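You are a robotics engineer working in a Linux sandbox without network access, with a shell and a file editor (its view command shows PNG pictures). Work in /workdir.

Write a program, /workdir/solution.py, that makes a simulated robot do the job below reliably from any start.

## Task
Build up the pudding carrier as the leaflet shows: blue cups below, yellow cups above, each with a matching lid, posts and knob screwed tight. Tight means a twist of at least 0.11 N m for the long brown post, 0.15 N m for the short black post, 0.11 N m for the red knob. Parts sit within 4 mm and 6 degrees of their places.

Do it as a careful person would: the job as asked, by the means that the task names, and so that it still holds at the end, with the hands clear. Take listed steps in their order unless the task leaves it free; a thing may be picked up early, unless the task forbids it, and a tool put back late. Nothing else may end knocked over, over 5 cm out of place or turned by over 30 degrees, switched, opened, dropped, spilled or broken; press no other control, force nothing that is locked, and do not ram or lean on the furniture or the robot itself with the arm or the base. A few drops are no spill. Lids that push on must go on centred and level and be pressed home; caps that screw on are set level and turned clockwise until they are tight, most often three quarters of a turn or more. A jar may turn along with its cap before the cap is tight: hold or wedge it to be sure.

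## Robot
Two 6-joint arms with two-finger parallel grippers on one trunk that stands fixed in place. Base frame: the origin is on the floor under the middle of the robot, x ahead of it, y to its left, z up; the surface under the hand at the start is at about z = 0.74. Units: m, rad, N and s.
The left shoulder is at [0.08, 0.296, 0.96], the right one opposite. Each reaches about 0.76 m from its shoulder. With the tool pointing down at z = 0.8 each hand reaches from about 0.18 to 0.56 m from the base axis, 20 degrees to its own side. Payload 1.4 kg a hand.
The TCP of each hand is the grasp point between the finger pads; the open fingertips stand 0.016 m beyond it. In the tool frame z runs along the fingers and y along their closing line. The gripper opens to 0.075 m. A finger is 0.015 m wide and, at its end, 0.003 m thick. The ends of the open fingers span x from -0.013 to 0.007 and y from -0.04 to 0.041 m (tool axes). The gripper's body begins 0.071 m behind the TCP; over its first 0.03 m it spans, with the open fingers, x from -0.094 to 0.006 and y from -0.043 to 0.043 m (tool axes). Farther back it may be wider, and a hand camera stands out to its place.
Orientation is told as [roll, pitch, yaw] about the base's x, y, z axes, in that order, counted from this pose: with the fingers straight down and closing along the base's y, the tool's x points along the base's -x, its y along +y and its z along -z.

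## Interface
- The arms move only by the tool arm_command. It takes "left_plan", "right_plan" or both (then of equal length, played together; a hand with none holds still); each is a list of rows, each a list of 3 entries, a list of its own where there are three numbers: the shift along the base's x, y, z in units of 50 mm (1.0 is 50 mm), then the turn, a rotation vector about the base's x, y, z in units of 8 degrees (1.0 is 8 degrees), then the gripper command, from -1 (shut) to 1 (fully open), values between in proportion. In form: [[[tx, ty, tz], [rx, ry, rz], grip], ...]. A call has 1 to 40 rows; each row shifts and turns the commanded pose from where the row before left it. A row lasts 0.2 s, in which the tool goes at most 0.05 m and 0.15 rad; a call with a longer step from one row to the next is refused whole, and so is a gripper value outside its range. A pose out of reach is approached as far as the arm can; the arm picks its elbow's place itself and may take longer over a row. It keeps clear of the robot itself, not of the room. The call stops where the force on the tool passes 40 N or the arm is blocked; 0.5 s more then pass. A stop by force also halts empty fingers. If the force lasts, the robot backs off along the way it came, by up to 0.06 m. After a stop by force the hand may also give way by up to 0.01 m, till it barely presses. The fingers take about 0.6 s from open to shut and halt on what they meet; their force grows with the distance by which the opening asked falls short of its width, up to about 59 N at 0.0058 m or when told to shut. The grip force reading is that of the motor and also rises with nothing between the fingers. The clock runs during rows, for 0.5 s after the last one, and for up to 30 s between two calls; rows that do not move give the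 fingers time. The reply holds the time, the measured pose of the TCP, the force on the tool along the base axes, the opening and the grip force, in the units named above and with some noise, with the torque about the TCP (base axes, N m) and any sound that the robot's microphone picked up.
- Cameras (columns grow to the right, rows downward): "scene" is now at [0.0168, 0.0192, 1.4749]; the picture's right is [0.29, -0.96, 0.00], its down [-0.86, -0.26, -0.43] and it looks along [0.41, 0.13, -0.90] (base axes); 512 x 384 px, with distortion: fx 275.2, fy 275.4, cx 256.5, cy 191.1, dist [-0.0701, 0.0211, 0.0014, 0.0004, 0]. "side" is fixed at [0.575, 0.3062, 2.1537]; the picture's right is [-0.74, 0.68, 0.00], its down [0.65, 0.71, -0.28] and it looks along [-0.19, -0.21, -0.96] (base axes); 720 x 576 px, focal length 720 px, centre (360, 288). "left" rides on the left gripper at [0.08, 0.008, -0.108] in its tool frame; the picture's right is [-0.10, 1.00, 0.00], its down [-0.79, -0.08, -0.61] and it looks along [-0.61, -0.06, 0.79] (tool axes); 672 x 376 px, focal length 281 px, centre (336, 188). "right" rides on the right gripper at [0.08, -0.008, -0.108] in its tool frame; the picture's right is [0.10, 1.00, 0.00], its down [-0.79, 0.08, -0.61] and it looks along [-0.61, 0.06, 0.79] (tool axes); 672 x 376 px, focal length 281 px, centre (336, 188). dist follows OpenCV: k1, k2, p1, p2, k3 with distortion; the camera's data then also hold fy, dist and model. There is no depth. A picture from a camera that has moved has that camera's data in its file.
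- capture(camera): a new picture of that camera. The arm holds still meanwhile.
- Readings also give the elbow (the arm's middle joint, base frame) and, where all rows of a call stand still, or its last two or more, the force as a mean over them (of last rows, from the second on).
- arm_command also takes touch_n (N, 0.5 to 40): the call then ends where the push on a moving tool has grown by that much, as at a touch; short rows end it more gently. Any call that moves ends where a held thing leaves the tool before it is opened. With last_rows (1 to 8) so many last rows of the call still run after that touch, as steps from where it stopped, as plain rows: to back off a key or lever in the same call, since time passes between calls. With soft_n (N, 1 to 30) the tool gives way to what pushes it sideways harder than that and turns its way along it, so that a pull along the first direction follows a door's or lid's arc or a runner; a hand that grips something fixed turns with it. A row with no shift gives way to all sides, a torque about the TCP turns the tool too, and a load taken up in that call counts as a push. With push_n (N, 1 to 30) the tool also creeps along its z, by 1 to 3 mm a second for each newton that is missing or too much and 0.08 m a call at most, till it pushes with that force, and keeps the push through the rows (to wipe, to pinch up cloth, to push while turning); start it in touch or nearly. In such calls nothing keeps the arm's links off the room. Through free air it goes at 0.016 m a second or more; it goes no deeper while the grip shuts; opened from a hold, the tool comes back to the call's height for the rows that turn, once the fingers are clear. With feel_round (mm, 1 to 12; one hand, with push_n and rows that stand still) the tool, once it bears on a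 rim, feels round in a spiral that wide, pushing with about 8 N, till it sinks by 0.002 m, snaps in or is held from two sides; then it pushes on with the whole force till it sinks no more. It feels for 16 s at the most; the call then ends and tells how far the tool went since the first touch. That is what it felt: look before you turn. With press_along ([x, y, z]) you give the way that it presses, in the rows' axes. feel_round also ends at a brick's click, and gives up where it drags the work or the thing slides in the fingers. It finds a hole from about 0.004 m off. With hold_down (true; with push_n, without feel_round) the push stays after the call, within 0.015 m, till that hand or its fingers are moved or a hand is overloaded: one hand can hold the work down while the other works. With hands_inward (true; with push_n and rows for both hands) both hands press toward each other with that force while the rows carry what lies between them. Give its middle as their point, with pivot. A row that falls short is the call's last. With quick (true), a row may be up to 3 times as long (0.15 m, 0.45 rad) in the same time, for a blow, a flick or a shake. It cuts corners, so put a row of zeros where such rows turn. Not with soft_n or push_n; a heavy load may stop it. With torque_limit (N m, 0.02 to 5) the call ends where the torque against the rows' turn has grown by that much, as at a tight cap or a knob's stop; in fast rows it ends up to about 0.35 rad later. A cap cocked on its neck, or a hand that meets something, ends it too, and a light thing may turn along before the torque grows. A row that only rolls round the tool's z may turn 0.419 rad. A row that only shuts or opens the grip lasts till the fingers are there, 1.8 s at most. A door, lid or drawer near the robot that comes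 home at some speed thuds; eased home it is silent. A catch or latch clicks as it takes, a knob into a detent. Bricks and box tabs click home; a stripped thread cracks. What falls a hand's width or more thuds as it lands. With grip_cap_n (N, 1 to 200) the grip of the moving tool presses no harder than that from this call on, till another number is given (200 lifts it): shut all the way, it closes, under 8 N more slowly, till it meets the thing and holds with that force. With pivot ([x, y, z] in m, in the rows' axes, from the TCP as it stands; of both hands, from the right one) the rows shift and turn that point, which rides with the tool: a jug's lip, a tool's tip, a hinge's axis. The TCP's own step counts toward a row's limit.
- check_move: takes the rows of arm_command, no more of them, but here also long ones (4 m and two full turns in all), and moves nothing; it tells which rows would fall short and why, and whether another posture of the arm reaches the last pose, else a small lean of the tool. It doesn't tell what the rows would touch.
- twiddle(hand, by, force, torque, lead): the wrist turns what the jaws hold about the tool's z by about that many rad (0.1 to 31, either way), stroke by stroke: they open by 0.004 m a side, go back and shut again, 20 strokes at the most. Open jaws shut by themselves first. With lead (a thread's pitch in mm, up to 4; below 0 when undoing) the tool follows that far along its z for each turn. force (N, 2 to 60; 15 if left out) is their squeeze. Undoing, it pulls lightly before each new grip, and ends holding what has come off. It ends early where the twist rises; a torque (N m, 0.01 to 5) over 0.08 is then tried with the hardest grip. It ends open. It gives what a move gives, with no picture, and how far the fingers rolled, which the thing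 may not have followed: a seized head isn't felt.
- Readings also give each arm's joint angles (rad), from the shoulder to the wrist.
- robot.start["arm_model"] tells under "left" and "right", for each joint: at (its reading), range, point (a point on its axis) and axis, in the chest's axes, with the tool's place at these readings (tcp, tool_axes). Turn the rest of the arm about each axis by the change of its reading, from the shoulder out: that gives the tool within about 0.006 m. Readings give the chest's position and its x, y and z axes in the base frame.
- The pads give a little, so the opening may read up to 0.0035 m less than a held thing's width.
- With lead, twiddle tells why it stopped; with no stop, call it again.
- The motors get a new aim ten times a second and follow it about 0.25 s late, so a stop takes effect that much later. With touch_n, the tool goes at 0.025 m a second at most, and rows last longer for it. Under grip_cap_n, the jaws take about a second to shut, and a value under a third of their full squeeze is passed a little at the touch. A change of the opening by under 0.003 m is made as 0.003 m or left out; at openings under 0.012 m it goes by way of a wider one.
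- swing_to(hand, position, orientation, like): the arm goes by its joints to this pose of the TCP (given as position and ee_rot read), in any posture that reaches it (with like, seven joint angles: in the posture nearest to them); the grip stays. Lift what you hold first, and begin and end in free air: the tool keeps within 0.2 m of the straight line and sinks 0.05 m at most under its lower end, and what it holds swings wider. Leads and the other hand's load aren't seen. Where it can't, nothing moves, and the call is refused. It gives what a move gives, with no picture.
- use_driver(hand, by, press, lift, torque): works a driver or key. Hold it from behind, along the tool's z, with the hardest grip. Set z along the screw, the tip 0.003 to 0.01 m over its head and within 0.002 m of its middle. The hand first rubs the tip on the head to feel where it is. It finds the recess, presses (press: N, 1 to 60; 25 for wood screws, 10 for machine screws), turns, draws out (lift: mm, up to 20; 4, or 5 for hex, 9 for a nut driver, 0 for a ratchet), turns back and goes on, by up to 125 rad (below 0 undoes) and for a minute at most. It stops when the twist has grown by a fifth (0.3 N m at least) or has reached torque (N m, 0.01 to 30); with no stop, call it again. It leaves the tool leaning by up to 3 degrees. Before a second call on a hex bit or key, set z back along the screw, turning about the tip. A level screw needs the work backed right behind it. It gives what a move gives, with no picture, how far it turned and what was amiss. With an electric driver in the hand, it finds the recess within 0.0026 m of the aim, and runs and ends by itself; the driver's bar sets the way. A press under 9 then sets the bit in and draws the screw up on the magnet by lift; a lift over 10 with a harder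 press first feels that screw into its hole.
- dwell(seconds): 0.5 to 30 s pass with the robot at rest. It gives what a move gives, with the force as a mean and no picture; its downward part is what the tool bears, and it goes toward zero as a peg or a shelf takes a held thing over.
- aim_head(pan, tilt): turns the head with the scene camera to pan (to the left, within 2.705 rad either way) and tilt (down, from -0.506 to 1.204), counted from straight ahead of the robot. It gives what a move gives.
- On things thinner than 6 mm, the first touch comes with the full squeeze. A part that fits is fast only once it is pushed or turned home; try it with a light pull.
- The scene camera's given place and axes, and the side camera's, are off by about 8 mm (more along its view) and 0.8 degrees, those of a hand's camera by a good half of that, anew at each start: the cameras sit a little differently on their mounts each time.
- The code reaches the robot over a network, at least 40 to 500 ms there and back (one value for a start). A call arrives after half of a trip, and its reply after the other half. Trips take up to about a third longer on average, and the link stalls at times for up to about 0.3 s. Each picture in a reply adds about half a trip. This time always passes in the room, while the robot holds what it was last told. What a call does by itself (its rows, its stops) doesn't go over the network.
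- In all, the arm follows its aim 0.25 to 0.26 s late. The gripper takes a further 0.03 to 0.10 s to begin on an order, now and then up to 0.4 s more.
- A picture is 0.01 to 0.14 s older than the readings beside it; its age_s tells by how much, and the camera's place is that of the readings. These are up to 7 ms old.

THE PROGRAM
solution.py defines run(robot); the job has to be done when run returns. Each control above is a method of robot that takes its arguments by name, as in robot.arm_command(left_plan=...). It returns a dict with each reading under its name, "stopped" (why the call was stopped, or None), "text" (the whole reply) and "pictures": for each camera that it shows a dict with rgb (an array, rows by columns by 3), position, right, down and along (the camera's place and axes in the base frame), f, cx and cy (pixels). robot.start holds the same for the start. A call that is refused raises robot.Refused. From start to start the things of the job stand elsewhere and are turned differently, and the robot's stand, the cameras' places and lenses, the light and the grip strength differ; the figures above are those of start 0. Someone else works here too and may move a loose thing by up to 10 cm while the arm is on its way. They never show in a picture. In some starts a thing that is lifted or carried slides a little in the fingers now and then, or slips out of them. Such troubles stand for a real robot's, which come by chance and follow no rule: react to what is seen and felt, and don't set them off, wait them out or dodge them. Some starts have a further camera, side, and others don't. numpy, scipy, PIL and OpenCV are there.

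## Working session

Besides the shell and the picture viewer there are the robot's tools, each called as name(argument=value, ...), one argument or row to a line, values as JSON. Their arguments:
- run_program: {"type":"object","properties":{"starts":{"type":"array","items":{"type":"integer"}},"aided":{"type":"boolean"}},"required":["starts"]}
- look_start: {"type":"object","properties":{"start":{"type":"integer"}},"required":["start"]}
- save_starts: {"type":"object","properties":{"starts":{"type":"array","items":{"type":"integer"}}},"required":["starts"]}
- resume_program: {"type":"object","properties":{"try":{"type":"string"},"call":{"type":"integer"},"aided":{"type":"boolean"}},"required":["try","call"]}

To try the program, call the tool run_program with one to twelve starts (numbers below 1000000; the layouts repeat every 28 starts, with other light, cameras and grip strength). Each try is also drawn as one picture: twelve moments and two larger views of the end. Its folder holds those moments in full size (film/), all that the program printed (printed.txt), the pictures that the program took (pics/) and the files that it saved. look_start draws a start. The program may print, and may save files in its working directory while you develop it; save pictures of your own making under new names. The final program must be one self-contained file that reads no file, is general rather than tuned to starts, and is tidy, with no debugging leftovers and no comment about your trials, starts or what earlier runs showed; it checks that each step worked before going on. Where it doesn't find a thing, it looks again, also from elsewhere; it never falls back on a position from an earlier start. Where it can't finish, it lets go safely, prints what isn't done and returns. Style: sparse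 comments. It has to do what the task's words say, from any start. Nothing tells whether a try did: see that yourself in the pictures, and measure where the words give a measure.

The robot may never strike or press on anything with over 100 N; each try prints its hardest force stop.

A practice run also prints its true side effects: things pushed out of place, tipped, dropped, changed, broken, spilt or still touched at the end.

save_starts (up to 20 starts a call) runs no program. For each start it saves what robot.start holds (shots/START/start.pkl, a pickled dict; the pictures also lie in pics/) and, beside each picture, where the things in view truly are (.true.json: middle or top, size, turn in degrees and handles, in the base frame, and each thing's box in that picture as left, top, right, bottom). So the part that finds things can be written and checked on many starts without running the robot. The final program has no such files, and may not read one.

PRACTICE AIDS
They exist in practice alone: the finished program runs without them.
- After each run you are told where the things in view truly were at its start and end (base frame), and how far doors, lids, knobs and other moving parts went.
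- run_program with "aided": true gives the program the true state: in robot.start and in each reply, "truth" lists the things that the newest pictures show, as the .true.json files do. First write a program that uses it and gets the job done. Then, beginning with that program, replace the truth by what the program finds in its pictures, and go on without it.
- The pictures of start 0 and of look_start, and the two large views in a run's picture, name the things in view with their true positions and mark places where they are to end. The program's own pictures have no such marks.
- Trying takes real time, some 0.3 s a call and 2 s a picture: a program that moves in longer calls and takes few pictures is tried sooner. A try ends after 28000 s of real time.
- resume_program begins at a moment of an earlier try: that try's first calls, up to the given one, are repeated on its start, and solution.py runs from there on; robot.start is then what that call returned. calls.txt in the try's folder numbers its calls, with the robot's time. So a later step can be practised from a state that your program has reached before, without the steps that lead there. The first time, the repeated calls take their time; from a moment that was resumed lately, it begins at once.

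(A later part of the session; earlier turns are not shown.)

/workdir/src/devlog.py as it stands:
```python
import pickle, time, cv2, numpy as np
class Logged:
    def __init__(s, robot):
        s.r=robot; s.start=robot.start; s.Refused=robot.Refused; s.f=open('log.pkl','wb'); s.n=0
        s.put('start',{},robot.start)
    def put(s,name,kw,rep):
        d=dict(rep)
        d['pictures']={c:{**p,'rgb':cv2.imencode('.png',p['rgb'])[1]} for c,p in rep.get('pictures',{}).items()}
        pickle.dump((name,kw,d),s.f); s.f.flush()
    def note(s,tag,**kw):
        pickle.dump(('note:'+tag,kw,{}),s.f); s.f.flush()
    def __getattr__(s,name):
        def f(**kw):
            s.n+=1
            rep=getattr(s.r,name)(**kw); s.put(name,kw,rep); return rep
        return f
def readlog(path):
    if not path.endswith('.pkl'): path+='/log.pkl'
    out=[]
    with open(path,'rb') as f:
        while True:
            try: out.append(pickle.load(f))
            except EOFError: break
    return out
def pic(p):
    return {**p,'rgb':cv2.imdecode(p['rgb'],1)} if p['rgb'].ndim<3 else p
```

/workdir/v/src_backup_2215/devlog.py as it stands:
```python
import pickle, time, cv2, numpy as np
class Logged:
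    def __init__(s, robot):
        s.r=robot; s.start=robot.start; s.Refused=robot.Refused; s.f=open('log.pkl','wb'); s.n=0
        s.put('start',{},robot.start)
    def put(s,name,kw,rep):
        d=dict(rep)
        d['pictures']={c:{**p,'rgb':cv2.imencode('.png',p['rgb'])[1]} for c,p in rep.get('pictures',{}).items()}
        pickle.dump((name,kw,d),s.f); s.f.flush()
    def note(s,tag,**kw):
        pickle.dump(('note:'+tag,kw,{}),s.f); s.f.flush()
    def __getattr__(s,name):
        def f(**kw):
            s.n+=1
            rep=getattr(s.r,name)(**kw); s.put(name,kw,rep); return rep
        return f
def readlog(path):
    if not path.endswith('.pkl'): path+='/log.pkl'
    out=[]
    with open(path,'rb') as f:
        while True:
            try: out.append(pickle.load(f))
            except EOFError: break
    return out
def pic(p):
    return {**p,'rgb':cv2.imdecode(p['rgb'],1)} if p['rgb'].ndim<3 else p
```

run_program(
  starts=[0,18,15,2],
  aided=true,
)

```text
start 0: the program ran to its end; ended at 451 s after 279 calls; force stops 0; side effects: carrier blue cup2 is still touched; picture: runs/017_start0/film.png
truly, at the start (base frame, m): upper tier middle [0.457, -0.136, 0.764], turned -91.0 degrees; blue pudding cup middle [0.459, 0.25, 0.775], turned -90.0 degrees; blue cup lid middle [0.34, 0.452, 0.767], turned -143.0 degrees; blue pudding cup middle [0.359, 0.337, 0.775], turned -90.0 degrees; blue cup lid middle [0.529, 0.104, 0.763], turned 137.0 degrees; blue pudding cup middle [0.227, 0.008, 0.775], turned 8.0 degrees; blue cup lid middle [0.252, -0.07, 0.767], turned 91.0 degrees; yellow pudding cup middle [0.459, 0.337, 0.775], turned -90.0 degrees; yellow cup lid middle [0.249, 0.265, 0.767], turned -151.0 degrees; yellow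 pudding cup middle [0.475, 0.437, 0.775], turned 58.0 degrees; yellow cup lid middle [0.23, 0.449, 0.767], turned 139.0 degrees; yellow pudding cup middle [0.35, 0.259, 0.775], turned -56.0 degrees; yellow cup lid middle [0.28, -0.268, 0.767], turned 152.0 degrees; long brown post middle [0.236, 0.167, 0.767], turned 9.0 degrees; short black post middle [0.319, -0.168, 0.766], turned 94.0 degrees; red knob middle [0.334, -0.027, 0.767], turned 175.0 degrees
truly, at the end (base frame, m): upper tier middle [0.457, -0.136, 0.764], turned -91.0 degrees; blue pudding cup middle [0.407, 0.146, 0.788], turned -76.0 degrees; blue cup lid middle [0.34, 0.452, 0.767], turned -143.0 degrees; blue pudding cup middle [0.405, 0.054, 0.788], turned -156.0 degrees; blue cup lid middle [0.53, 0.104, 0.762], turned 139.0 degrees; blue pudding cup middle [0.257, -0.368, 1.005], turned 9.0 degrees; blue cup lid middle [0.252, -0.07, 0.767], turned 91.0 degrees; yellow pudding cup middle [0.459, 0.337, 0.775], turned -90.0 degrees; yellow cup lid middle [0.249, 0.265, 0.767], turned -151.0 degrees; yellow pudding cup middle [0.475, 0.437, 0.775], turned 58.0 degrees; yellow cup lid middle [0.23, 0.449, 0.767], turned 139.0 degrees; yellow pudding cup middle [0.35, 0.259, 0.775], turned -56.0 degrees; yellow cup lid middle [0.28, -0.268, 0.767], turned 152.0 degrees; long brown post middle [0.379, 0.101, 0.819], turned -75.0 degrees; short black post middle [0.319, -0.168, 0.766], turned 94.0 degrees; red knob middle [0.334, -0.027, 0.767], turned 175.0 degrees
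rm stopped: right hand out of reach, approached as far as the arm can
Setback: the right arm stopped: right hand out of reach, approached as far as the arm can
Setback: the right arm stopped: right hand out of reach, approached as far as the arm can
Setback: the right arm stopped: right hand out of reach, approached as far as the arm can
Setback: the right arm stopped: right hand out of reach, approached as far as the arm can
Setback: the right arm stopped: right hand out of reach, approached as far as the arm can
Setback: the right arm stopped: right hand out of reach, approached as far as the arm can
Setback: the right arm stopped: right hand out of reach, approached as far as the arm can
Setback: the right arm stopped: right hand out of reach, approached as far as the arm can
Setback: the right arm stopped: right hand out of reach, approached as far as the arm can
Setback: the right arm stopped: right hand out of reach, approached as far as the arm can
Setback: the right arm stopped: right hand out of reach, approached as far as the arm can
Setback: the right arm stopped: right hand out of reach, approached as far as the arm can
Setback: the right arm stopped: right hand out of reach, approached as far as the arm can
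Setback: the right arm stopped: right hand out of reach, approached as far as the arm can
Setback: the right arm stopped: right hand out of reach, approached as far as the arm can
Setback: the right arm stopped: right hand out of reach, approached as far as the arm can
Setback: the right arm stopped: right hand out of reach, approached as far as the arm can
Setback: the right arm stopped: right hand out of reach, approached as far as the arm can
Setback: the right arm stopped: right hand out of reach, approached as far as the arm can
Setback: the right arm stopped: right hand out of reach, approached as far as the arm can
Setback: the right arm stopped: right hand out of reach, approached as far as the arm can
Setback: the right arm stopped: right hand out of reach, approached as far as the arm can
Setback: the right arm stopped: right hand out of reach, approached as far as the arm can
Setback: the right arm stopped: right hand out of reach, approached as far as the arm can
Setback: the right arm stopped: right hand out of reach, approached as far as the arm can
Setback: the right arm stopped: right hand out of reach, approached as far as the arm can
Setback: the right arm stopped: right hand out of reach, approached as far as the arm can

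start 18: the program ran to its end; ended at 158 s after 143 calls; force stops 0; side effects: carrier post1 is still touched; picture: runs/017_start18/film.png
truly, at the start (base frame, m): upper tier middle [0.519, -0.185, 0.764], turned -90.0 degrees; blue pudding cup middle [0.636, 0.125, 0.769], turned 171.0 degrees; blue cup lid middle [0.444, 0.417, 0.767], turned -175.0 degrees; blue pudding cup middle [0.638, 0.388, 0.768], turned -100.0 degrees; blue cup lid middle [0.446, 0.283, 0.767], turned 42.0 degrees; blue pudding cup middle [0.379, -0.114, 0.775], turned 6.0 degrees; blue cup lid middle [0.488, -0.321, 0.767], turned 160.0 degrees; yellow pudding cup middle [0.538, 0.327, 0.775], turned -60.0 degrees; yellow cup lid middle [0.313, 0.276, 0.767], turned 20.0 degrees; yellow pudding cup middle [0.552, 0.448, 0.769], turned -8.0 degrees; yellow cup lid middle [0.357, 0.395, 0.767], turned 95.0 degrees; yellow pudding cup middle [0.459, 0.2, 0.775], turned -90.0 degrees; yellow cup lid middle [0.379, -0.283, 0.767], turned 141.0 degrees; long brown post middle [0.332, 0.119, 0.767], turned 22.0 degrees; short black post middle [0.353, -0.188, 0.766], turned 29.0 degrees; red knob middle [0.339, -0.01, 0.767], turned -90.0 degrees
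truly, at the end (base frame, m): upper tier middle [0.519, -0.185, 0.764], turned -90.0 degrees; blue pudding cup middle [0.636, 0.125, 0.769], turned 171.0 degrees; blue cup lid middle [0.444, 0.417, 0.767], turned -175.0 degrees; blue pudding cup middle [0.638, 0.388, 0.768], turned -100.0 degrees; blue cup lid middle [0.446, 0.283, 0.767], turned 42.0 degrees; blue pudding cup middle [0.379, -0.114, 0.775], turned 6.0 degrees; blue cup lid middle [0.488, -0.321, 0.767], turned 160.0 degrees; yellow pudding cup middle [0.538, 0.327, 0.775], turned -60.0 degrees; yellow cup lid middle [0.313, 0.276, 0.767], turned 20.0 degrees; yellow pudding cup middle [0.552, 0.448, 0.769], turned -8.0 degrees; yellow cup lid middle [0.357, 0.395, 0.767], turned 95.0 degrees; yellow pudding cup middle [0.459, 0.2, 0.775], turned -90.0 degrees; yellow cup lid middle [0.379, -0.283, 0.767], turned 141.0 degrees; long brown post middle [0.25, 0.361, 0.997], turned 141.0 degrees; short black post middle [0.353, -0.188, 0.766], turned 29.0 degrees; red knob middle [0.339, -0.01, 0.767], turned -90.0 degrees
h, approached as far as the arm can
Setback: the left arm stopped: left hand out of reach, approached as far as the arm can
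Setback: the left arm stopped: left hand out of reach, approached as far as the arm can
Setback: the left arm stopped: left hand out of reach, approached as far as the arm can
Setback: the left arm stopped: left hand out of reach, approached as far as the arm can
Setback: the left arm stopped: left hand out of reach, approached as far as the arm can
Setback: the left arm stopped: left hand out of reach, approached as far as the arm can
Setback: the left arm stopped: left hand out of reach, approached as far as the arm can
Setback: the left arm stopped: left hand out of reach, approached as far as the arm can
Setback: the left arm stopped: left hand out of reach, approached as far as the arm can
Setback: the left arm stopped: left hand out of reach, approached as far as the arm can
Setback: the left arm stopped: left hand out of reach, approached as far as the arm can
Setback: the left arm stopped: left hand out of reach, approached as far as the arm can
Setback: the left arm stopped: left hand out of reach, approached as far as the arm can
Setback: the left arm stopped: left hand out of reach, approached as far as the arm can
Setback: the left arm stopped: left hand out of reach, approached as far as the arm can
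Setback: the left arm stopped: left hand out of reach, approached as far as the arm can
Setback: the left arm stopped: left hand out of reach, approached as far as the arm can
Setback: the left arm stopped: left hand out of reach, approached as far as the arm can
Setback: the left arm stopped: left hand out of reach, approached as far as the arm can
Setback: the left arm stopped: left hand out of reach, approached as far as the arm can
Setback: the left arm stopped: left hand out of reach, approached as far as the arm can
Setback: the left arm stopped: left hand out of reach, approached as far as the arm can
Setback: the left arm stopped: left hand out of reach, approached as far as the arm can
Setback: the left arm stopped: left hand out of reach, approached as far as the arm can
Setback: the left arm stopped: left hand out of reach, approached as far as the arm can
Setback: the left arm stopped: left hand out of reach, approached as far as the arm can
Setback: the left arm stopped: left hand out of reach, approached as far as the arm can
Setback: the left arm stopped: left hand out of reach, approached as far as the arm can

start 15: the program ran to its end; ended at 1470 s after 893 calls; force stops 0; side effects: none; picture: runs/017_start15/film.png
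truly, at the start (base frame, m): upper tier middle [0.469, -0.185, 0.764], turned -90.0 degrees; blue pudding cup middle [0.526, 0.193, 0.775], turned -170.0 degrees; blue cup lid middle [0.341, 0.38, 0.767], turned 117.0 degrees; blue pudding cup middle [0.446, 0.285, 0.775], turned -155.0 degrees; blue cup lid middle [0.264, 0.144, 0.767], turned -29.0 degrees; blue pudding cup middle [0.391, -0.326, 0.775], turned 13.0 degrees; blue cup lid middle [0.309, -0.187, 0.767], turned -90.0 degrees; yellow pudding cup middle [0.563, 0.12, 0.775], turned 94.0 degrees; yellow cup lid middle [0.309, 0.287, 0.767], turned -90.0 degrees; yellow pudding cup middle [0.563, 0.356, 0.775], turned -20.0 degrees; yellow cup lid middle [0.251, 0.404, 0.767], turned 49.0 degrees; yellow pudding cup middle [0.409, 0.2, 0.775], turned -90.0 degrees; yellow cup lid middle [0.24, -0.262, 0.763], turned -81.0 degrees; long brown post middle [0.58, 0.234, 0.764], turned -76.0 degrees; short black post middle [0.289, 0.05, 0.792], turned -90.0 degrees; red knob middle [0.277, -0.046, 0.767], turned -143.0 degrees
truly, at the end (base frame, m): upper tier middle [0.429, 0.053, 0.849], turned -90.0 degrees; blue pudding cup middle [0.456, 0.097, 0.788], turned 143.0 degrees; blue cup lid middle [0.456, 0.098, 0.816], turned 90.0 degrees; blue pudding cup middle [0.375, 0.054, 0.788], turned 68.0 degrees; blue cup lid middle [0.375, 0.053, 0.816], turned -90.0 degrees; blue pudding cup middle [0.453, 0.005, 0.788], turned -44.0 degrees; blue cup lid middle [0.454, 0.005, 0.816], turned 13.0 degrees; yellow pudding cup middle [0.374, 0.052, 0.863], turned 16.0 degrees; yellow cup lid middle [0.309, 0.287, 0.767], turned -90.0 degrees; yellow pudding cup middle [0.454, 0.099, 0.863], turned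 -95.0 degrees; yellow cup lid middle [0.251, 0.404, 0.767], turned 49.0 degrees; yellow pudding cup middle [0.454, 0.007, 0.863], turned -50.0 degrees; yellow cup lid middle [0.238, -0.262, 0.762], turned -81.0 degrees; long brown post middle [0.429, 0.052, 0.819], turned 140.0 degrees; short black post middle [0.289, 0.05, 0.792], turned -90.0 degrees; red knob middle [0.277, -0.046, 0.767], turned -143.0 degrees
Setback: the left arm stopped: left hand out of reach, approached as far as the arm can
Setback: the left arm stopped: left hand out of reach, approached as far as the arm can
Setback: the yellow cup doesn't sit in its place
Setback: the yellow cup doesn't sit in its place
Setback: the yellow cup doesn't sit in its place
Setback: the yellow cup doesn't sit in its place
Setback: the yellow cup doesn't sit in its place
Setback: the yellow cup doesn't sit in its place
Setback: the yellow cup doesn't sit in its place
Setback: the yellow cup doesn't sit in its place
Setback: the yellow cup doesn't sit in its place
Setback: the yellow cup doesn't sit in its place
Setback: the yellow cup doesn't sit in its place
Setback: the yellow cup doesn't sit in its place
Setback: the yellow cup doesn't sit in its place
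Setback: the yellow cup doesn't sit in its place
Setback: the yellow cup doesn't sit in its place
Setback: the yellow cup doesn't sit in its place
Setback: the yellow cup doesn't sit in its place
Setback: the yellow cup doesn't sit in its place
Setback: the yellow cup doesn't sit in its place
Setback: the yellow cup doesn't sit in its place
Setback: the yellow cup doesn't sit in its place
Setback: the yellow cup doesn't sit in its place
Setback: the yellow cup doesn't sit in its place
Setback: the yellow cup doesn't sit in its place
Setback: the yellow cup doesn't sit in its place
Setback: the yellow cup doesn't sit in its place
Setback: the yellow cup doesn't sit in its place
Setback: the yellow cup doesn't sit in its place

start 2: the program ran to its end; ended at 1521 s after 817 calls; force stops 0; side effects: none; picture: runs/017_start2/film.png
truly, at the start (base frame, m): upper tier middle [0.589, -0.258, 0.764], turned 13.0 degrees; blue pudding cup middle [0.712, 0.03, 0.767], turned 88.0 degrees; blue cup lid middle [0.501, 0.393, 0.762], turned 13.0 degrees; blue pudding cup middle [0.517, 0.238, 0.775], turned 83.0 degrees; blue cup lid middle [0.361, 0.13, 0.767], turned 64.0 degrees; blue pudding cup middle [0.383, -0.16, 0.775], turned 67.0 degrees; blue cup lid middle [0.376, -0.246, 0.767], turned 93.0 degrees; yellow pudding cup middle [0.629, 0.237, 0.775], turned 99.0 degrees; yellow cup lid middle [0.409, 0.237, 0.767], turned -90.0 degrees; yellow pudding cup middle [0.603, 0.342, 0.775], turned -59.0 degrees; yellow cup lid middle [0.338, 0.323, 0.762], turned -160.0 degrees; yellow pudding cup middle [0.46, 0.144, 0.775], turned 2.0 degrees; yellow cup lid middle [0.35, -0.377, 0.767], turned -149.0 degrees; long brown post middle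 [0.389, 0.06, 0.806], turned -90.0 degrees; short black post middle [0.405, -0.029, 0.766], turned -22.0 degrees; red knob middle [0.372, -0.086, 0.767], turned 0.0 degrees
truly, at the end (base frame, m): upper tier middle [0.527, 0.001, 0.849], turned 16.0 degrees; blue pudding cup middle [0.473, 0.001, 0.788], turned 92.0 degrees; blue cup lid middle [0.474, 0.0, 0.816], turned -110.0 degrees; blue pudding cup middle [0.554, 0.047, 0.788], turned 98.0 degrees; blue cup lid middle [0.553, -0.046, 0.816], turned 59.0 degrees; blue pudding cup middle [0.555, -0.046, 0.788], turned -173.0 degrees; yellow pudding cup middle [0.476, 0.012, 0.863], turned 21.0 degrees; yellow cup lid middle [0.542, -0.048, 0.891], turned -48.0 degrees; yellow pudding cup middle [0.542, -0.049, 0.863], turned -93.0 degrees; yellow cup lid middle [0.476, 0.014, 0.891], turned 117.0 degrees; yellow pudding cup middle [0.564, 0.041, 0.863], turned -36.0 degrees; yellow cup lid middle [0.564, 0.042, 0.891], turned -34.0 degrees; long brown post middle [0.528, 0.001, 0.819], turned -93.0 degrees; short black post middle [0.528, 0.001, 0.897], turned -173.0 degrees; red knob middle [0.528, 0.001, 0.936], turned 37.0 degrees
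Setback: the left arm stopped: stopped in row 5 (left hand): the held thing left the tool; the commanded pose is now the measured one
```

```bash
cd /workdir; ls -l --time-style=full-iso runs/017_start*/cp_*.pkl | awk '{print $7,$9}' | sed 's/\.[0-9]* / /' | awk -F/ '!s[$2]++'; grep -v "in hand\|checkpoint" runs/017_start2/dev.txt | cut -c1-200 | sed -n '1,200p' | grep -v "stroke False.*None" | head -150
```

```text
22:18:36 runs/017_start0/cp_0034.pkl
22:18:33 runs/017_start15/cp_0034.pkl
22:18:44 runs/017_start18/cp_0042.pkl
22:18:26 runs/017_start2/cp_0030.pkl
30|52 take long post left [0.381 0.057 0.806] cost 0.16 tilt 0.07 tool 29.93 [ 0.521 -0.002  0.767]
38|67   closed 23.80 left [0.345 0.929 0.327]
50|78   over [-1.8    0.147  1.863] [0.6 0.5 1.  6.4 8.7 7.1] turn [-0.3 -0.4 -4.9]
51|79   slid [ 1.3 -0.8  3.3] turn [-0.4 -0.5 -4.9]
52|80   slid [ 0.7 -1.6  3.1] turn [-0.3 -0.5 -5.2]
55|84   set long post True 0.80 [1.1 2.5 0.7 0. ] [ 0.8 -0.7  2.5]
55|84 screw long post left 125.00 35.00
145|304   stroke False 55.00 1427.92 stopped in row 11 (left hand): the torque grew by the amount asked; th Tz -0.07 13.30 gap [ 0.013 -0.002  0.05 ] base [-1.4 -0.2] 0.13 tier []
152|312   stroke True 1.41 1429.33 stopped in row 3 (left hand): the torque grew by the amount asked; the Tz -0.06 33.00 gap [ 0.024 -0.005 -0.137] base [-1.5  0.2] 0.21 tier []
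159|319   stroke True 4.25 1433.58 stopped in row 5 (left hand): the torque grew by the amount asked; the Tz -0.04 32.60 gap [ 0.073  0.028 -0.216] base [-1.6 -0.1] 0.06 tier []
162|322 take blue cup right [ 0.375 -0.163  0.775] cost 0.30 tilt 0.04 tool 39.97 [ 0.547 -0.048  0.767]
170|336   closed 54.30 left [ 0.408  0.739 -0.08 ]
179|347   over [-0.814 -0.722  0.669]
180|349   down [-0.507  0.693 -0.477]
183|351   set blue cup True 0.84 [ 1.3 -0.5  0.4  0. ] [-0.216  1.297 -0.475]
183|351 stage blue cup [0.703 0.028 0.767] inf
183|351 take blue cup left [0.703 0.028 0.767] cost 14.01 tilt 87.64 tool 53.26 [ 0.44  -0.142  0.78 ]
191|371   closed 54.80 left [ 0.585  0.351 -0.975]
194|375 SETBACK the left arm stopped: stopped in row 5 (left hand): the held thing left the tool; the commanded pose is now the measured one
197|377 take blue cup left [0.508 0.236 0.775] cost 0.28 tilt 0.13 tool 39.87 [0.547 0.046 0.767]
206|391   closed 54.10 left [0.519 0.159 0.512]
217|402   over [-0.1 -0.5  2.9]
218|404   down [-1.49  -0.728 -0.276]
221|407   set blue cup True 0.85 [ 1.2 -0.   0.   0. ] [-1.12  -0.334 -0.015]
221|407 stage blue cup [ 0.744 -0.093  0.761] inf
221|407 take blue cup right [ 0.744 -0.093  0.761] cost 11.64 tilt 0.09 tool 59.67 [ 0.44  -0.163  0.754]
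231|429   closed 54.60 left [2.3 0.4 9.1]
239|439   down [9.7 5.2 6. ]
246|448 take blue cup right [ 0.477 -0.144  0.775] cost 0.16 tilt 0.01 tool 29.99 [ 0.465 -0.001  0.767]
254|462   closed 54.30 left [ 0.076 -0.774 -1.061]
261|471   over [ 0.703 -0.214 -0.825]
262|473   down [-1.43   0.387 -0.544]
265|475   set blue cup True 0.83 [ 0.7 -0.9  0.3  0. ] [ 0.227  0.681 -0.919]
265|475 take blue lid right [0.351 0.127 0.767] cost 0.66 tilt 0.25 tool 30.08 [ 0.546 -0.048  0.803]
273|490   closed 15.20 left [ 0.31   0.127 -0.607]
282|500   over [0.599 0.257 0.324]
283|501   down [-0.773 -0.828  0.948]
286|503   set blue lid True 0.95 [ 0.8 -0.2  0.5  0. ] [-0.692 -0.461 -0.198]
286|503 take blue lid left [ 0.368 -0.249  0.767] cost 0.78 tilt 0.35 tool 40.26 [0.545 0.045 0.803]
294|521   closed 15.00 left [-0.714  0.389 -0.925]
302|530   over [0.634 0.724 0.873]
303|531   down [ 1.05  -0.955  0.029]
306|534   set blue lid True 0.94 [1.7 0.1 1.3 0. ] [1.69  0.284 0.087]
306|534 take blue lid left [0.491 0.391 0.761] cost 0.55 tilt 31.06 tool 11.06 [ 0.464 -0.001  0.803]
313|546   closed 14.70 left [ 0.056  0.071 -0.913]
324|559   over [ 0.   0.4 -2.4]
325|560   down [ 0.849 -0.366  0.441]
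328|563   set blue lid True 0.90 [1.4 0.1 0.9 0. ] [ 0.971 -0.982  0.137]
328|563 take tier right [ 0.582 -0.261  0.764] cost 0.66 tilt 0.11 tool 30.04 [ 0.52  -0.002  0.839]
336|577   closed 25.10 left [-1.303  0.347 -0.766]
348|590   over [-0.171 -1.248  1.118] [0.7 0.6 0.6 2.6 2.2 3.9] turn [ -0.5  -0.8 120.2]
349|592   slid [-0.3 -1.7 13. ] turn [  0.    0.5 120. ]
350|593   slid [0.21  0.535 0.274] turn [ -0.3  -0.3 120. ]
353|596   set tier True 0.79 [ 0.3  0.3  0.3 -1. ] [-0.056 -0.343  0.251]
353|596 take yellow cup left [0.451 0.141 0.775] cost 0.16 tilt 0.21 tool 29.80 [0.547 0.044 0.842]
361|610   closed 53.90 left [-1.057 -0.578  0.467]
372|620   over [-1.009 -0.133 -0.543]
373|622   down [-0.828 -1.091 -0.654]
376|625   set yellow cup True 0.68 [ 1.7 -0.8  0.7  0. ] [ 0.209 -1.7   -0.707]
376|625 take yellow cup left [0.593 0.339 0.775] cost 0.27 tilt 0.47 tool 39.53 [ 0.546 -0.048  0.844]
383|636   closed 54.30 left [-0.637  0.215  0.435]
391|646   over [ 0.724 -0.089  1.123]
392|647   down [-2.1  1.1 -1.6]
395|650   set yellow cup True 0.70 [ 1.3 -0.3  1.2  0. ] [ 1.243  0.086 -0.441]
395|650 take yellow cup left [0.62  0.234 0.775] cost 0.14 tilt 0.09 tool 29.92 [ 0.466 -0.001  0.847]
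403|662   closed 54.30 left [-0.598 -0.439 -0.997]
412|673   over [-0.2  0.   2.3]
413|674   down [-1.1 -1.  -2.6]
416|677   set yellow cup True 0.69 [ 1.1 -0.3  0.1  0. ] [ 0.677 -0.926 -0.351]
416|677 take yellow lid left [0.4   0.233 0.767] cost 0.78 tilt 0.20 tool 39.80 [ 0.547 -0.048  0.877]
423|692   closed 15.20 left [ 1.471 -0.472  0.417]
433|702   over [ 0.486 -0.016 -0.384]
434|704   down [ 0.247 -0.198  0.977]
437|706   set yellow lid True 0.94 [1.  0.5 1.3 0. ] [-0.365 -0.917  0.54 ]
437|706 take yellow lid right [ 0.343 -0.385  0.768] cost 0.79 tilt 0.67 tool 39.33 [0.547 0.043 0.878]
445|721   closed 15.20 left [ 0.838 -0.277  0.107]
454|733   over [ 0.297 -1.033  0.024]
455|734   down [ 1.813  1.55  -0.184]
458|738   set yellow lid True 0.94 [2.3 0.8 1.4 0. ] [1.  2.  0.8]
458|738 take yellow lid right [0.328 0.32  0.762] cost 0.95 tilt 32.63 tool 52.92 [ 0.467 -0.003  0.878]
466|749   closed 15.20 left [0.238 0.816 0.904]
472|761   over [ 1.004 -0.159 -0.018]
473|762   down [-0.41  1.78  0.18]
476|765   set yellow lid True 0.84 [0.9 0.6 1.4 0. ] [0.139 0.924 0.553]
476|765 take short post right [ 0.398 -0.028  0.766] cost 7.83 tilt 91.86 tool 18.16 [ 0.38  -0.261  0.768]
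484|781   closed 21.10 left [0.163 0.202 0.874]
491|794   down [-1.297 -0.72  -1.205]
494|796 take short post right [ 0.379 -0.224  0.763] cost 3.00 tilt 93.68 tool 3.68 [ 0.52  -0.001  0.859]
501|808   closed 21.10 left [ 1.055 -0.087  0.386]
512|822   over [-0.106  0.046  0.648] [ 0.8  0.6  0.6  5.   9.  56.3] turn [-0.2  0.  54.8]
513|823   slid [2.1 0.9 4.4] turn [-0.2 -0.6 55.2]
514|824   slid [2.1 1.8 4.6] turn [-0.2 -1.1 55.1]
517|827   set short post True 0.64 [3.4 4.2 1.2 0. ] [1.8 2.8 4.2]
519|830   again True 0.72 [2.5 3.7 0.5 0. ]
519|830 screw short post left 110.00 40.00
543|884   stroke False 44.16 264.21 stopped in row 9 (left hand): the torque grew by the amount asked; the Tz -0.02 16.20 gap [0.2 0.4 3.2] base [-0.1  0.4] 0.46 tier [np.float64(119.0)]
550|898   stroke True 22.40 286.61 None Tz 0.05 33.60 gap [0.2 0.4 3. ] base [1.6 1.2] -0.09 tier [np.float64(117.7)]
613|1049   stroke False 58.86 1223.33 stopped in row 11 (left hand): the torque grew by the amount asked; th Tz -0.03 15.80 gap [0.363 0.321 0.488] base [-0.6  0.4] 0.60 tier [np.float64(118.9)]
620|1065   stroke True 22.54 1245.87 None Tz 0.06 33.00 gap [0.315 0.56  0.383] base [3.9 0.5] 1.44 tier [np.float64(118.6)]
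635|1096   stroke False 85.33 1440.95 stopped in row 15 (left hand): the torque grew by the amount asked; th Tz -0.04 16.40 gap [-0.173  0.429  0.153] base [0.9 1.2] 2.65 tier [np.float64(117.2)]
642|1111   stroke True 18.37 1459.32 stopped in row 16 (left hand): the torque grew by the amount asked; th Tz -0.05 33.40 gap [-0.524  0.17   0.05 ] base [0.5 1. ] 1.03 tier [np.float64(118.8)]
649|1120   stroke True 3.47 1462.79 stopped in row 5 (left hand): the torque grew by the amount asked; the Tz 0.04 37.80 gap [-0.386  0.237 -0.005] base [0.1 1.1] -3.56 tier [np.float64(116.8)]
652|1123 take knob left [ 0.366 -0.088  0.766] cost 0.61 tilt 0.23 tool 39.85 [ 0.522 -0.001  0.923]
659|1136   closed 34.80 left [ 0.14  -0.279  1.177]
665|1143   over [ 0.3 -0.2 -2.3] [ 0.6  1.3  0.6 25.5 23.6 97.4] turn [ 0.3  0.2 40. ]
666|1145   slid [-0.1  0.2  6.3] turn [-0.6 -0.3 39.6]
667|1146   slid [-0.1 -0.6  6.3] turn [-0.7 -0.4 39.6]
670|1149   set knob True 0.78 [0.4 5.4 0.3 0. ] [ 0.3 -0.3  5.4]
670|1149 screw knob left 125.00 55.00
787|1480   stroke False 26.51 2142.95 stopped in row 6 (left hand): the torque grew by the amount asked; the Tz -0.08 13.90 gap [ 0.059 -0.234  0.051] base [0.9 1.5] -0.47 tier [np.float64(111.2)]
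794|1494   stroke True 21.95 2164.90 None Tz 0.20 20.40 gap [ 0.107 -0.257  0.066] base [0.7 1.7] -0.24 tier [np.float64(111.4)]
801|1502   stroke False 0.14 2165.04 stopped in row 2 (left hand): the torque grew by the amount asked; the Tz -0.06 14.70 gap [ 0.1   -0.326 -0.191] base [0.8 1.7] -1.73 tier [np.float64(112.0)]
807|1508   stroke True 1.30 2166.34 stopped in row 3 (left hand): the torque grew by the amount asked; the Tz -0.07 20.80 gap [ 0.074 -0.332 -0.05 ] base [1.6 2.5] -2.63 tier [np.float64(112.6)]
813|1514   stroke True 2.73 2169.07 stopped in row 4 (left hand): the torque grew by the amount asked; the Tz -0.07 20.90 gap [ 0.107 -0.278 -0.089] base [1.7 2.4] -3.45 tier [np.float64(113.0)]
```

View /workdir/runs/017_start2/film.png

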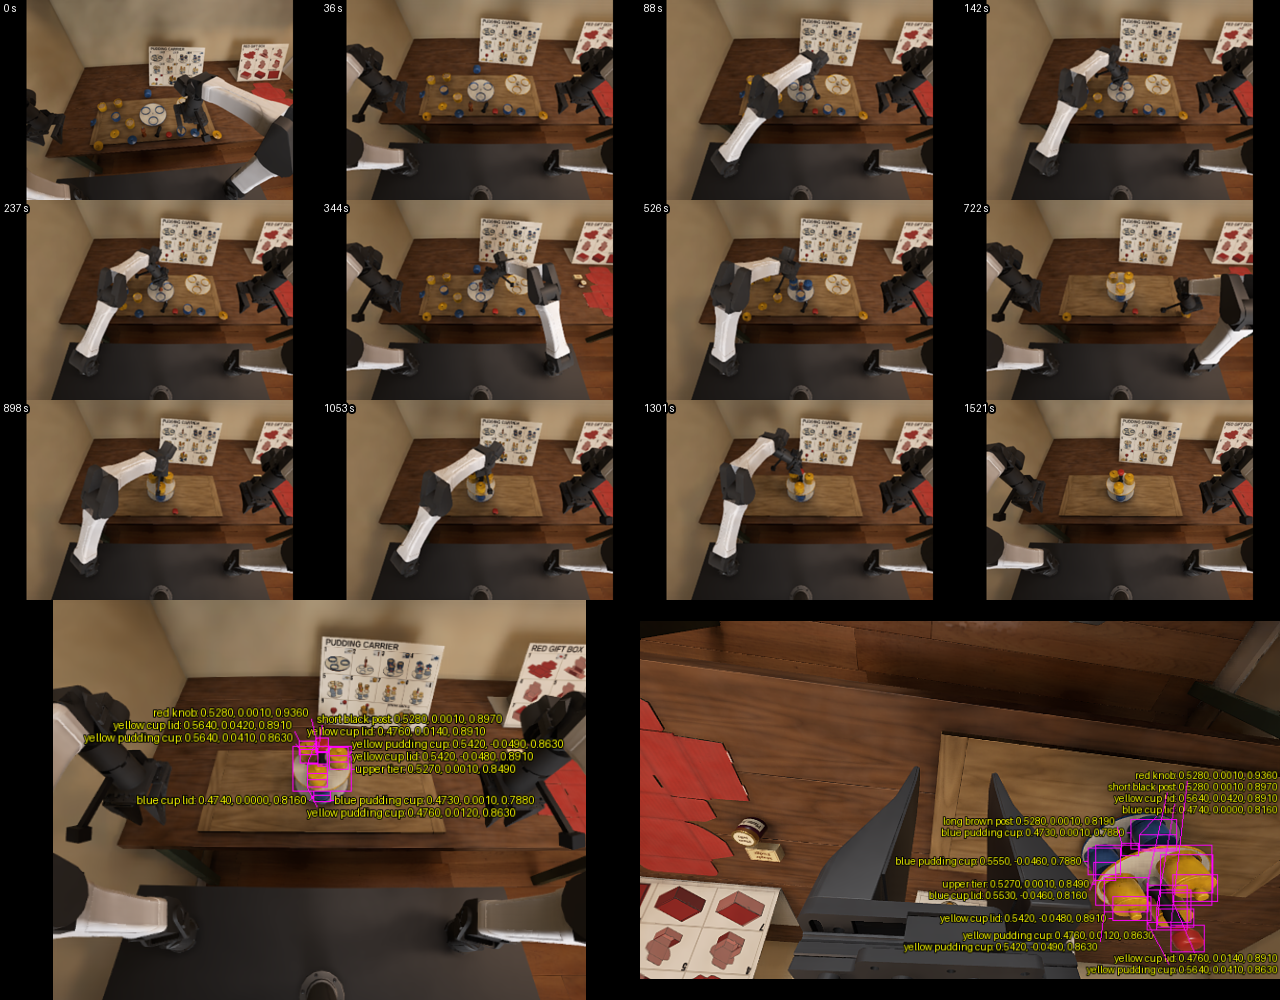

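```bash
cd /workdir; cat > t_tr.py <<'E'
import sys; sys.path.insert(0,'src')
from devlog import *
L=readlog('runs/'+sys.argv[1]); a,b=int(sys.argv[2]),int(sys.argv[3]); n=-1; last=None
for name,kw,d in L:
    if name.startswith('note'): continue
    n+=1
    if a<=n<=b and d.get('truth'):
        T=d['truth']; g=lambda s:[t for t in T if s in t['name']]
        if n==a or last is None: print(T[0])
        s=' '.join('%s %s'%(k,' '.join('%.1f/z%.1f'%(t.get('yaw',t.get('turn',0)),t['centre'][2]*1000) for t in g(k))) for k in sys.argv[4:])
        if s!=last: print(n,s)
        last=s
E
python3 t_tr.py 017_start2 515 817 tier "long brown" "short black" knob | cut -c1-330 | awk 'NR<3 || NR%2==0' | head -60
```

```text
{'name': 'upper tier', 'centre': [0.528, 0.001, 0.849], 'size': [0.176, 0.176, 0.02], 'yaw': 29.0, 'tilt': 0, 'foot_top_z': [0.839, 0.859]}
515 tier 29.0/z849.0 long brown -81.0/z819.0 short black -146.0/z901.0 knob 0.0/z767.0
527 tier 29.0/z849.0 long brown -81.0/z819.0 short black 104.0/z901.0 knob 0.0/z767.0
543 tier 29.0/z849.0 long brown -81.0/z819.0 short black -51.0/z900.0 knob 0.0/z767.0
559 tier 29.0/z849.0 long brown -81.0/z819.0 short black 175.0/z900.0 knob 0.0/z767.0
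565 tier 29.0/z849.0 long brown -81.0/z819.0 short black 66.0/z900.0 knob 0.0/z767.0
578 tier 29.0/z849.0 long brown -81.0/z819.0 short black -153.0/z899.0 knob 0.0/z767.0
591 tier 29.0/z849.0 long brown -81.0/z819.0 short black -10.0/z898.0 knob 0.0/z767.0
606 tier 29.0/z849.0 long brown -81.0/z819.0 short black 130.0/z898.0 knob 0.0/z767.0
620 tier 29.0/z849.0 long brown -81.0/z819.0 short black 48.0/z898.0 knob 0.0/z767.0
630 tier 29.0/z849.0 long brown -81.0/z819.0 short black -59.0/z897.0 knob 0.0/z767.0
642 tier 23.0/z849.0 long brown -87.0/z819.0 short black -163.0/z897.0 knob 0.0/z767.0
659 tier 21.0/z849.0 long brown -89.0/z819.0 short black -167.0/z897.0 knob -1.0/z767.0
662 tier 21.0/z849.0 long brown -89.0/z819.0 short black -167.0/z897.0 knob 44.0/z962.0
666 tier 21.0/z849.0 long brown -89.0/z819.0 short black -167.0/z897.0 knob 44.0/z942.0
684 tier 21.0/z849.0 long brown -89.0/z819.0 short black -167.0/z897.0 knob 154.0/z941.0
693 tier 21.0/z849.0 long brown -89.0/z819.0 short black -167.0/z897.0 knob 30.0/z941.0
700 tier 21.0/z849.0 long brown -89.0/z819.0 short black -167.0/z897.0 knob -94.0/z941.0
711 tier 21.0/z849.0 long brown -89.0/z819.0 short black -167.0/z897.0 knob 17.0/z940.0
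717 tier 21.0/z849.0 long brown -89.0/z819.0 short black -167.0/z897.0 knob -107.0/z940.0
729 tier 21.0/z849.0 long brown -89.0/z819.0 short black -167.0/z897.0 knob 5.0/z939.0
742 tier 21.0/z849.0 long brown -89.0/z819.0 short black -167.0/z897.0 knob 117.0/z938.0
754 tier 21.0/z849.0 long brown -89.0/z819.0 short black -167.0/z897.0 knob -131.0/z938.0
766 tier 21.0/z849.0 long brown -89.0/z819.0 short black -167.0/z897.0 knob -20.0/z937.0
780 tier 21.0/z849.0 long brown -89.0/z819.0 short black -167.0/z897.0 knob -142.0/z937.0
787 tier 21.0/z849.0 long brown -89.0/z819.0 short black -167.0/z897.0 knob 67.0/z936.0
801 tier 19.0/z849.0 long brown -90.0/z819.0 short black -170.0/z897.0 knob 42.0/z936.0
813 tier 16.0/z849.0 long brown -93.0/z819.0 short black -173.0/z897.0 knob 38.0/z936.0
```

```bash
cd /workdir; grep -n "SETBACK" -B3 runs/017_start0/dev.txt | head -24 | cut -c1-200; grep -n "SETBACK" -B3 runs/017_start18/dev.txt | head -14 | cut -c1-200; grep -n "SETBACK" -B7 runs/017_start15/dev.txt | head -50 | cut -c1-200; sed -n '186,200p' runs/017_start0/calls.txt | cut -c1-200
```

```text
10-55|96   set long post True 0.67 [0.9 1.6 0.1 0. ] [-0.207  0.9    1.607]
11-55|96 checkpoint 
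12-55|96 screw long post left 150.00 0.00
13:57|102 SETBACK the left arm stopped: left hand out of reach, approached as far as the arm can
--
45-185|364   set blue cup True 0.80 [ 0.6 -1.1  0.5  0. ] [-0.315 -0.506 -1.101]
46-185|364 checkpoint 
47-185|364 take blue cup right [0.235 0.005 0.775] cost 0.01 tilt 0.06 tool 0.06 [0.333 0.099 0.767]
48:186|366 SETBACK the left arm stopped: left hand out of reach, approached as far as the arm can
49-186|366 take blue cup right [0.235 0.005 0.775] cost 0.01 tilt 0.06 tool 0.06 [0.333 0.099 0.767]
50-194|379   closed 54.00 left [0.45  0.059 1.093]
51-196|381   in hand True 0.57 [   -1.6    -0.2    27.9    -9.5 -3137.7    -2.4] [0.7 0.5 0.7 9.7 7.7 8.6]
52:197|384 SETBACK the right arm stopped: right hand out of reach, approached as far as the arm can
53:200|387 SETBACK the right arm stopped: right hand out of reach, approached as far as the arm can
54:203|389 SETBACK the right arm stopped: right hand out of reach, approached as far as the arm can
55:206|392 SETBACK the right arm stopped: right hand out of reach, approached as far as the arm can
56:209|394 SETBACK the right arm stopped: right hand out of reach, approached as far as the arm can
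57:212|396 SETBACK the right arm stopped: right hand out of reach, approached as far as the arm can
58:215|399 SETBACK the right arm stopped: right hand out of reach, approached as far as the arm can
59:218|401 SETBACK the right arm stopped: right hand out of reach, approached as far as the arm can
60:221|404 SETBACK the right arm stopped: right hand out of reach, approached as far as the arm can
61:224|406 SETBACK the right arm stopped: right hand out of reach, approached as far as the arm can
62:227|408 SETBACK the right arm stopped: right hand out of reach, approached as far as the arm can
63:230|410 SETBACK the right arm stopped: right hand out of reach, approached as far as the arm can
2-42|70 take long post left [0.337 0.116 0.766] cost 1.28 tilt 90.20 tool 20.22 [0.484 0.047 0.767]
3-52|84   closed 24.10 left [-0.306 -0.02  -0.324]
4-54|86   in hand True 0.82 [   60.     -1.1    35.1   -12.2 -1923.8   -24.7] [ 1.2  0.6  0.5  6.4 19.6  3.5]
5:55|87 SETBACK the left arm stopped: left hand out of reach, approached as far as the arm can
6:58|90 SETBACK the left arm stopped: left hand out of reach, approached as far as the arm can
7:61|92 SETBACK the left arm stopped: left hand out of reach, approached as far as the arm can
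8:64|94 SETBACK the left arm stopped: left hand out of reach, approached as far as the arm can
9:67|97 SETBACK the left arm stopped: left hand out of reach, approached as far as the arm can
10:70|99 SETBACK the left arm stopped: left hand out of reach, approached as far as the arm can
11:73|102 SETBACK the left arm stopped: left hand out of reach, approached as far as the arm can
12:76|104 SETBACK the left arm stopped: left hand out of reach, approached as far as the arm can
13:79|106 SETBACK the left arm stopped: left hand out of reach, approached as far as the arm can
14:82|108 SETBACK the left arm stopped: left hand out of reach, approached as far as the arm can
15:85|111 SETBACK the left arm stopped: left hand out of reach, approached as far as the arm can
6-48|93   in hand True 0.69 [  -55.2    -0.2    40.2 -2712.9    -4.  -1567. ] [0.5 0.4 0.9 5.1 6.2 3.3]
7-52|98   over [ 0.221 -0.045 -0.284] [0.4 0.5 1.  3.7 6.3 2.7] turn [-0.2 -0.  44.8]
8-53|99   slid [0.4 0.5 3.1] turn [ 0.5 -0.6 44.7]
9-54|100   slid [1.  0.8 3.3] turn [ 0.4 -0.6 44.8]
10-57|103   set long post True 0.69 [1.  1.6 0.2 0. ] [0.753 0.674 1.641]
11-57|103 checkpoint 
12-57|103 screw long post left 150.00 0.00
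13:58|105 SETBACK the left arm stopped: left hand out of reach, approached as far as the arm can
--
33-168|365   in hand True 0.85 [   -2.5     0.2    26.   1571.  -2716.8     2.9] [0.4 0.4 0.6 5.4 5.9 8.3]
34-170|367   in hand True 0.82 [   -2.5     0.2    26.1  1570.7 -2716.5     2.5] [0.3 0.4 0.5 4.5 4.9 8.3]
35-175|372   over [-0.38  -0.082 -1.078]
36-176|373   down [-0.599 -0.318 -1.003]
37-179|376   set blue cup True 0.87 [ 0.9 -0.9  0.2  0. ] [-0.553 -0.704 -0.862]
38-179|376 checkpoint 
39-179|376 take blue cup right [ 0.388 -0.33   0.775] cost 0.02 tilt 0.05 tool 0.05 [0.452 0.    0.767]
40:180|381 SETBACK the left arm stopped: left hand out of reach, approached as far as the arm can
--
117-351|635   in hand True 0.71 [   14.1     0.4    20.2 -1810.4 -1819.9   671.6] [0.4 0.7 0.4 6.9 8.9 7.5]
118-353|642   in hand True 0.71 [   14.4     0.1    19.9 -1807.1 -1813.6   672.1] [0.4 0.6 0.3 4.9 7.1 7.5]
119-355|644   in hand True 0.69 [   14.5     0.     19.7 -1805.9 -1811.9   672.3] [0.4 0.5 0.3 4.1 6.4 7.5]
120-357|647   over [ 0.567 -0.2    0.193]
121-358|648   down [-1.4  0.1 -3.4]
122-361|651   set yellow cup True 0.79 [ 0.2 -4.8  3.   0. ] [-0.  -0.  -4.8]
123-363|654   again True 0.78 [ 0.6 -4.9  3.3  0. ]
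124:363|654 SETBACK the yellow cup doesn't sit in its place
--
127-371|667   in hand True 0.84 [   -0.3    -0.     32.3    18.2 -3141.5    -9.4] [0.5 0.4 0.6 8.8 6.8 9. ]
128-373|672   in hand True 0.62 [  -0.4    0.1   32.5  -18.6 3141.1    0.9] [0.4 0.4 0.5 6.6 5.1 9. ]
129-375|673   in hand True 0.60 [  -0.4    0.2   32.6  -19.3 3141.5   -3.2] [0.4 0.3 0.5 5.6 4.5 9. ]
130-378|677   over [ 0.569 -0.85   0.859]
131-379|678   down [-0.3 -0.3 -2.7]
132-382|682   set yellow cup True 0.82 [ 0.2 -4.1  3.3  0. ] [-0.4  0.1 -4.1]
133-384|686   again True 0.84 [ 0.5 -4.8  3.2  0. ]
134:384|686 SETBACK the yellow cup doesn't sit in its place
--
137-393|698   in hand True 0.84 [    0.2     0.2    36.6  1904.6 -2485.8    -3.6] [0.4 0.5 0.7 7.3 8.9 9.4]
138-395|702   in hand True 0.63 [    0.2     0.3    36.7  1903.7 -2483.6    -1. ] [0.4 0.4 0.5 5.5 6.8 9.3]
139-397|704   in hand True 0.62 [    0.2     0.3    36.7  1903.1 -2482.7    -0.3] [0.3 0.4 0.5 4.7 5.7 9.3]
140-397|704   over [ 0.14  -0.288 -1.438]
141-398|706   down [-0.1 -0.3 -3.2]
142-401|709   set yellow cup True 0.84 [ 0.9 -3.7  3.2  0. ] [ 0.1  0.9 -3.7]
143-403|714   again True 0.83 [ 0.7 -4.4  3.   0. ]
144:403|714 SETBACK the yellow cup doesn't sit in its place
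--
147-411|725   in hand True 0.82 [   -1.1    -0.2    32.7 -3023.8   809.3     4.5] [0.5 0.4 0.7 8.3 7.7 9.6]
148-413|729   in hand True 0.60 [   -1.2    -0.1    32.9 -3029.6   810.6     4. ] [0.4 0.4 0.5 6.4 5.6 9.5]
149-415|731   in hand True 0.55 [   -1.2     0.     32.9 -3032.6   811.4     4.4] [0.4 0.3 0.5 5.4 4.8 9.5]
150-415|731   over [ 0.69  -0.589  0.231]
151-416|733   down [-0.2 -0.1 -3. ]
186 366.2 s arm_command
187 369.4 s arm_command
188 372.4 s arm_command
189 373.4 s arm_command
190 373.4 s capture
191 375.0 s arm_command
192 375.1 s capture
193 376.9 s arm_command
194 379.2 s arm_command
195 380.6 s arm_command
196 380.7 s capture
197 384.4 s arm_command
198 385.6 s arm_command
199 385.7 s capture
200 387.1 s arm_command
```

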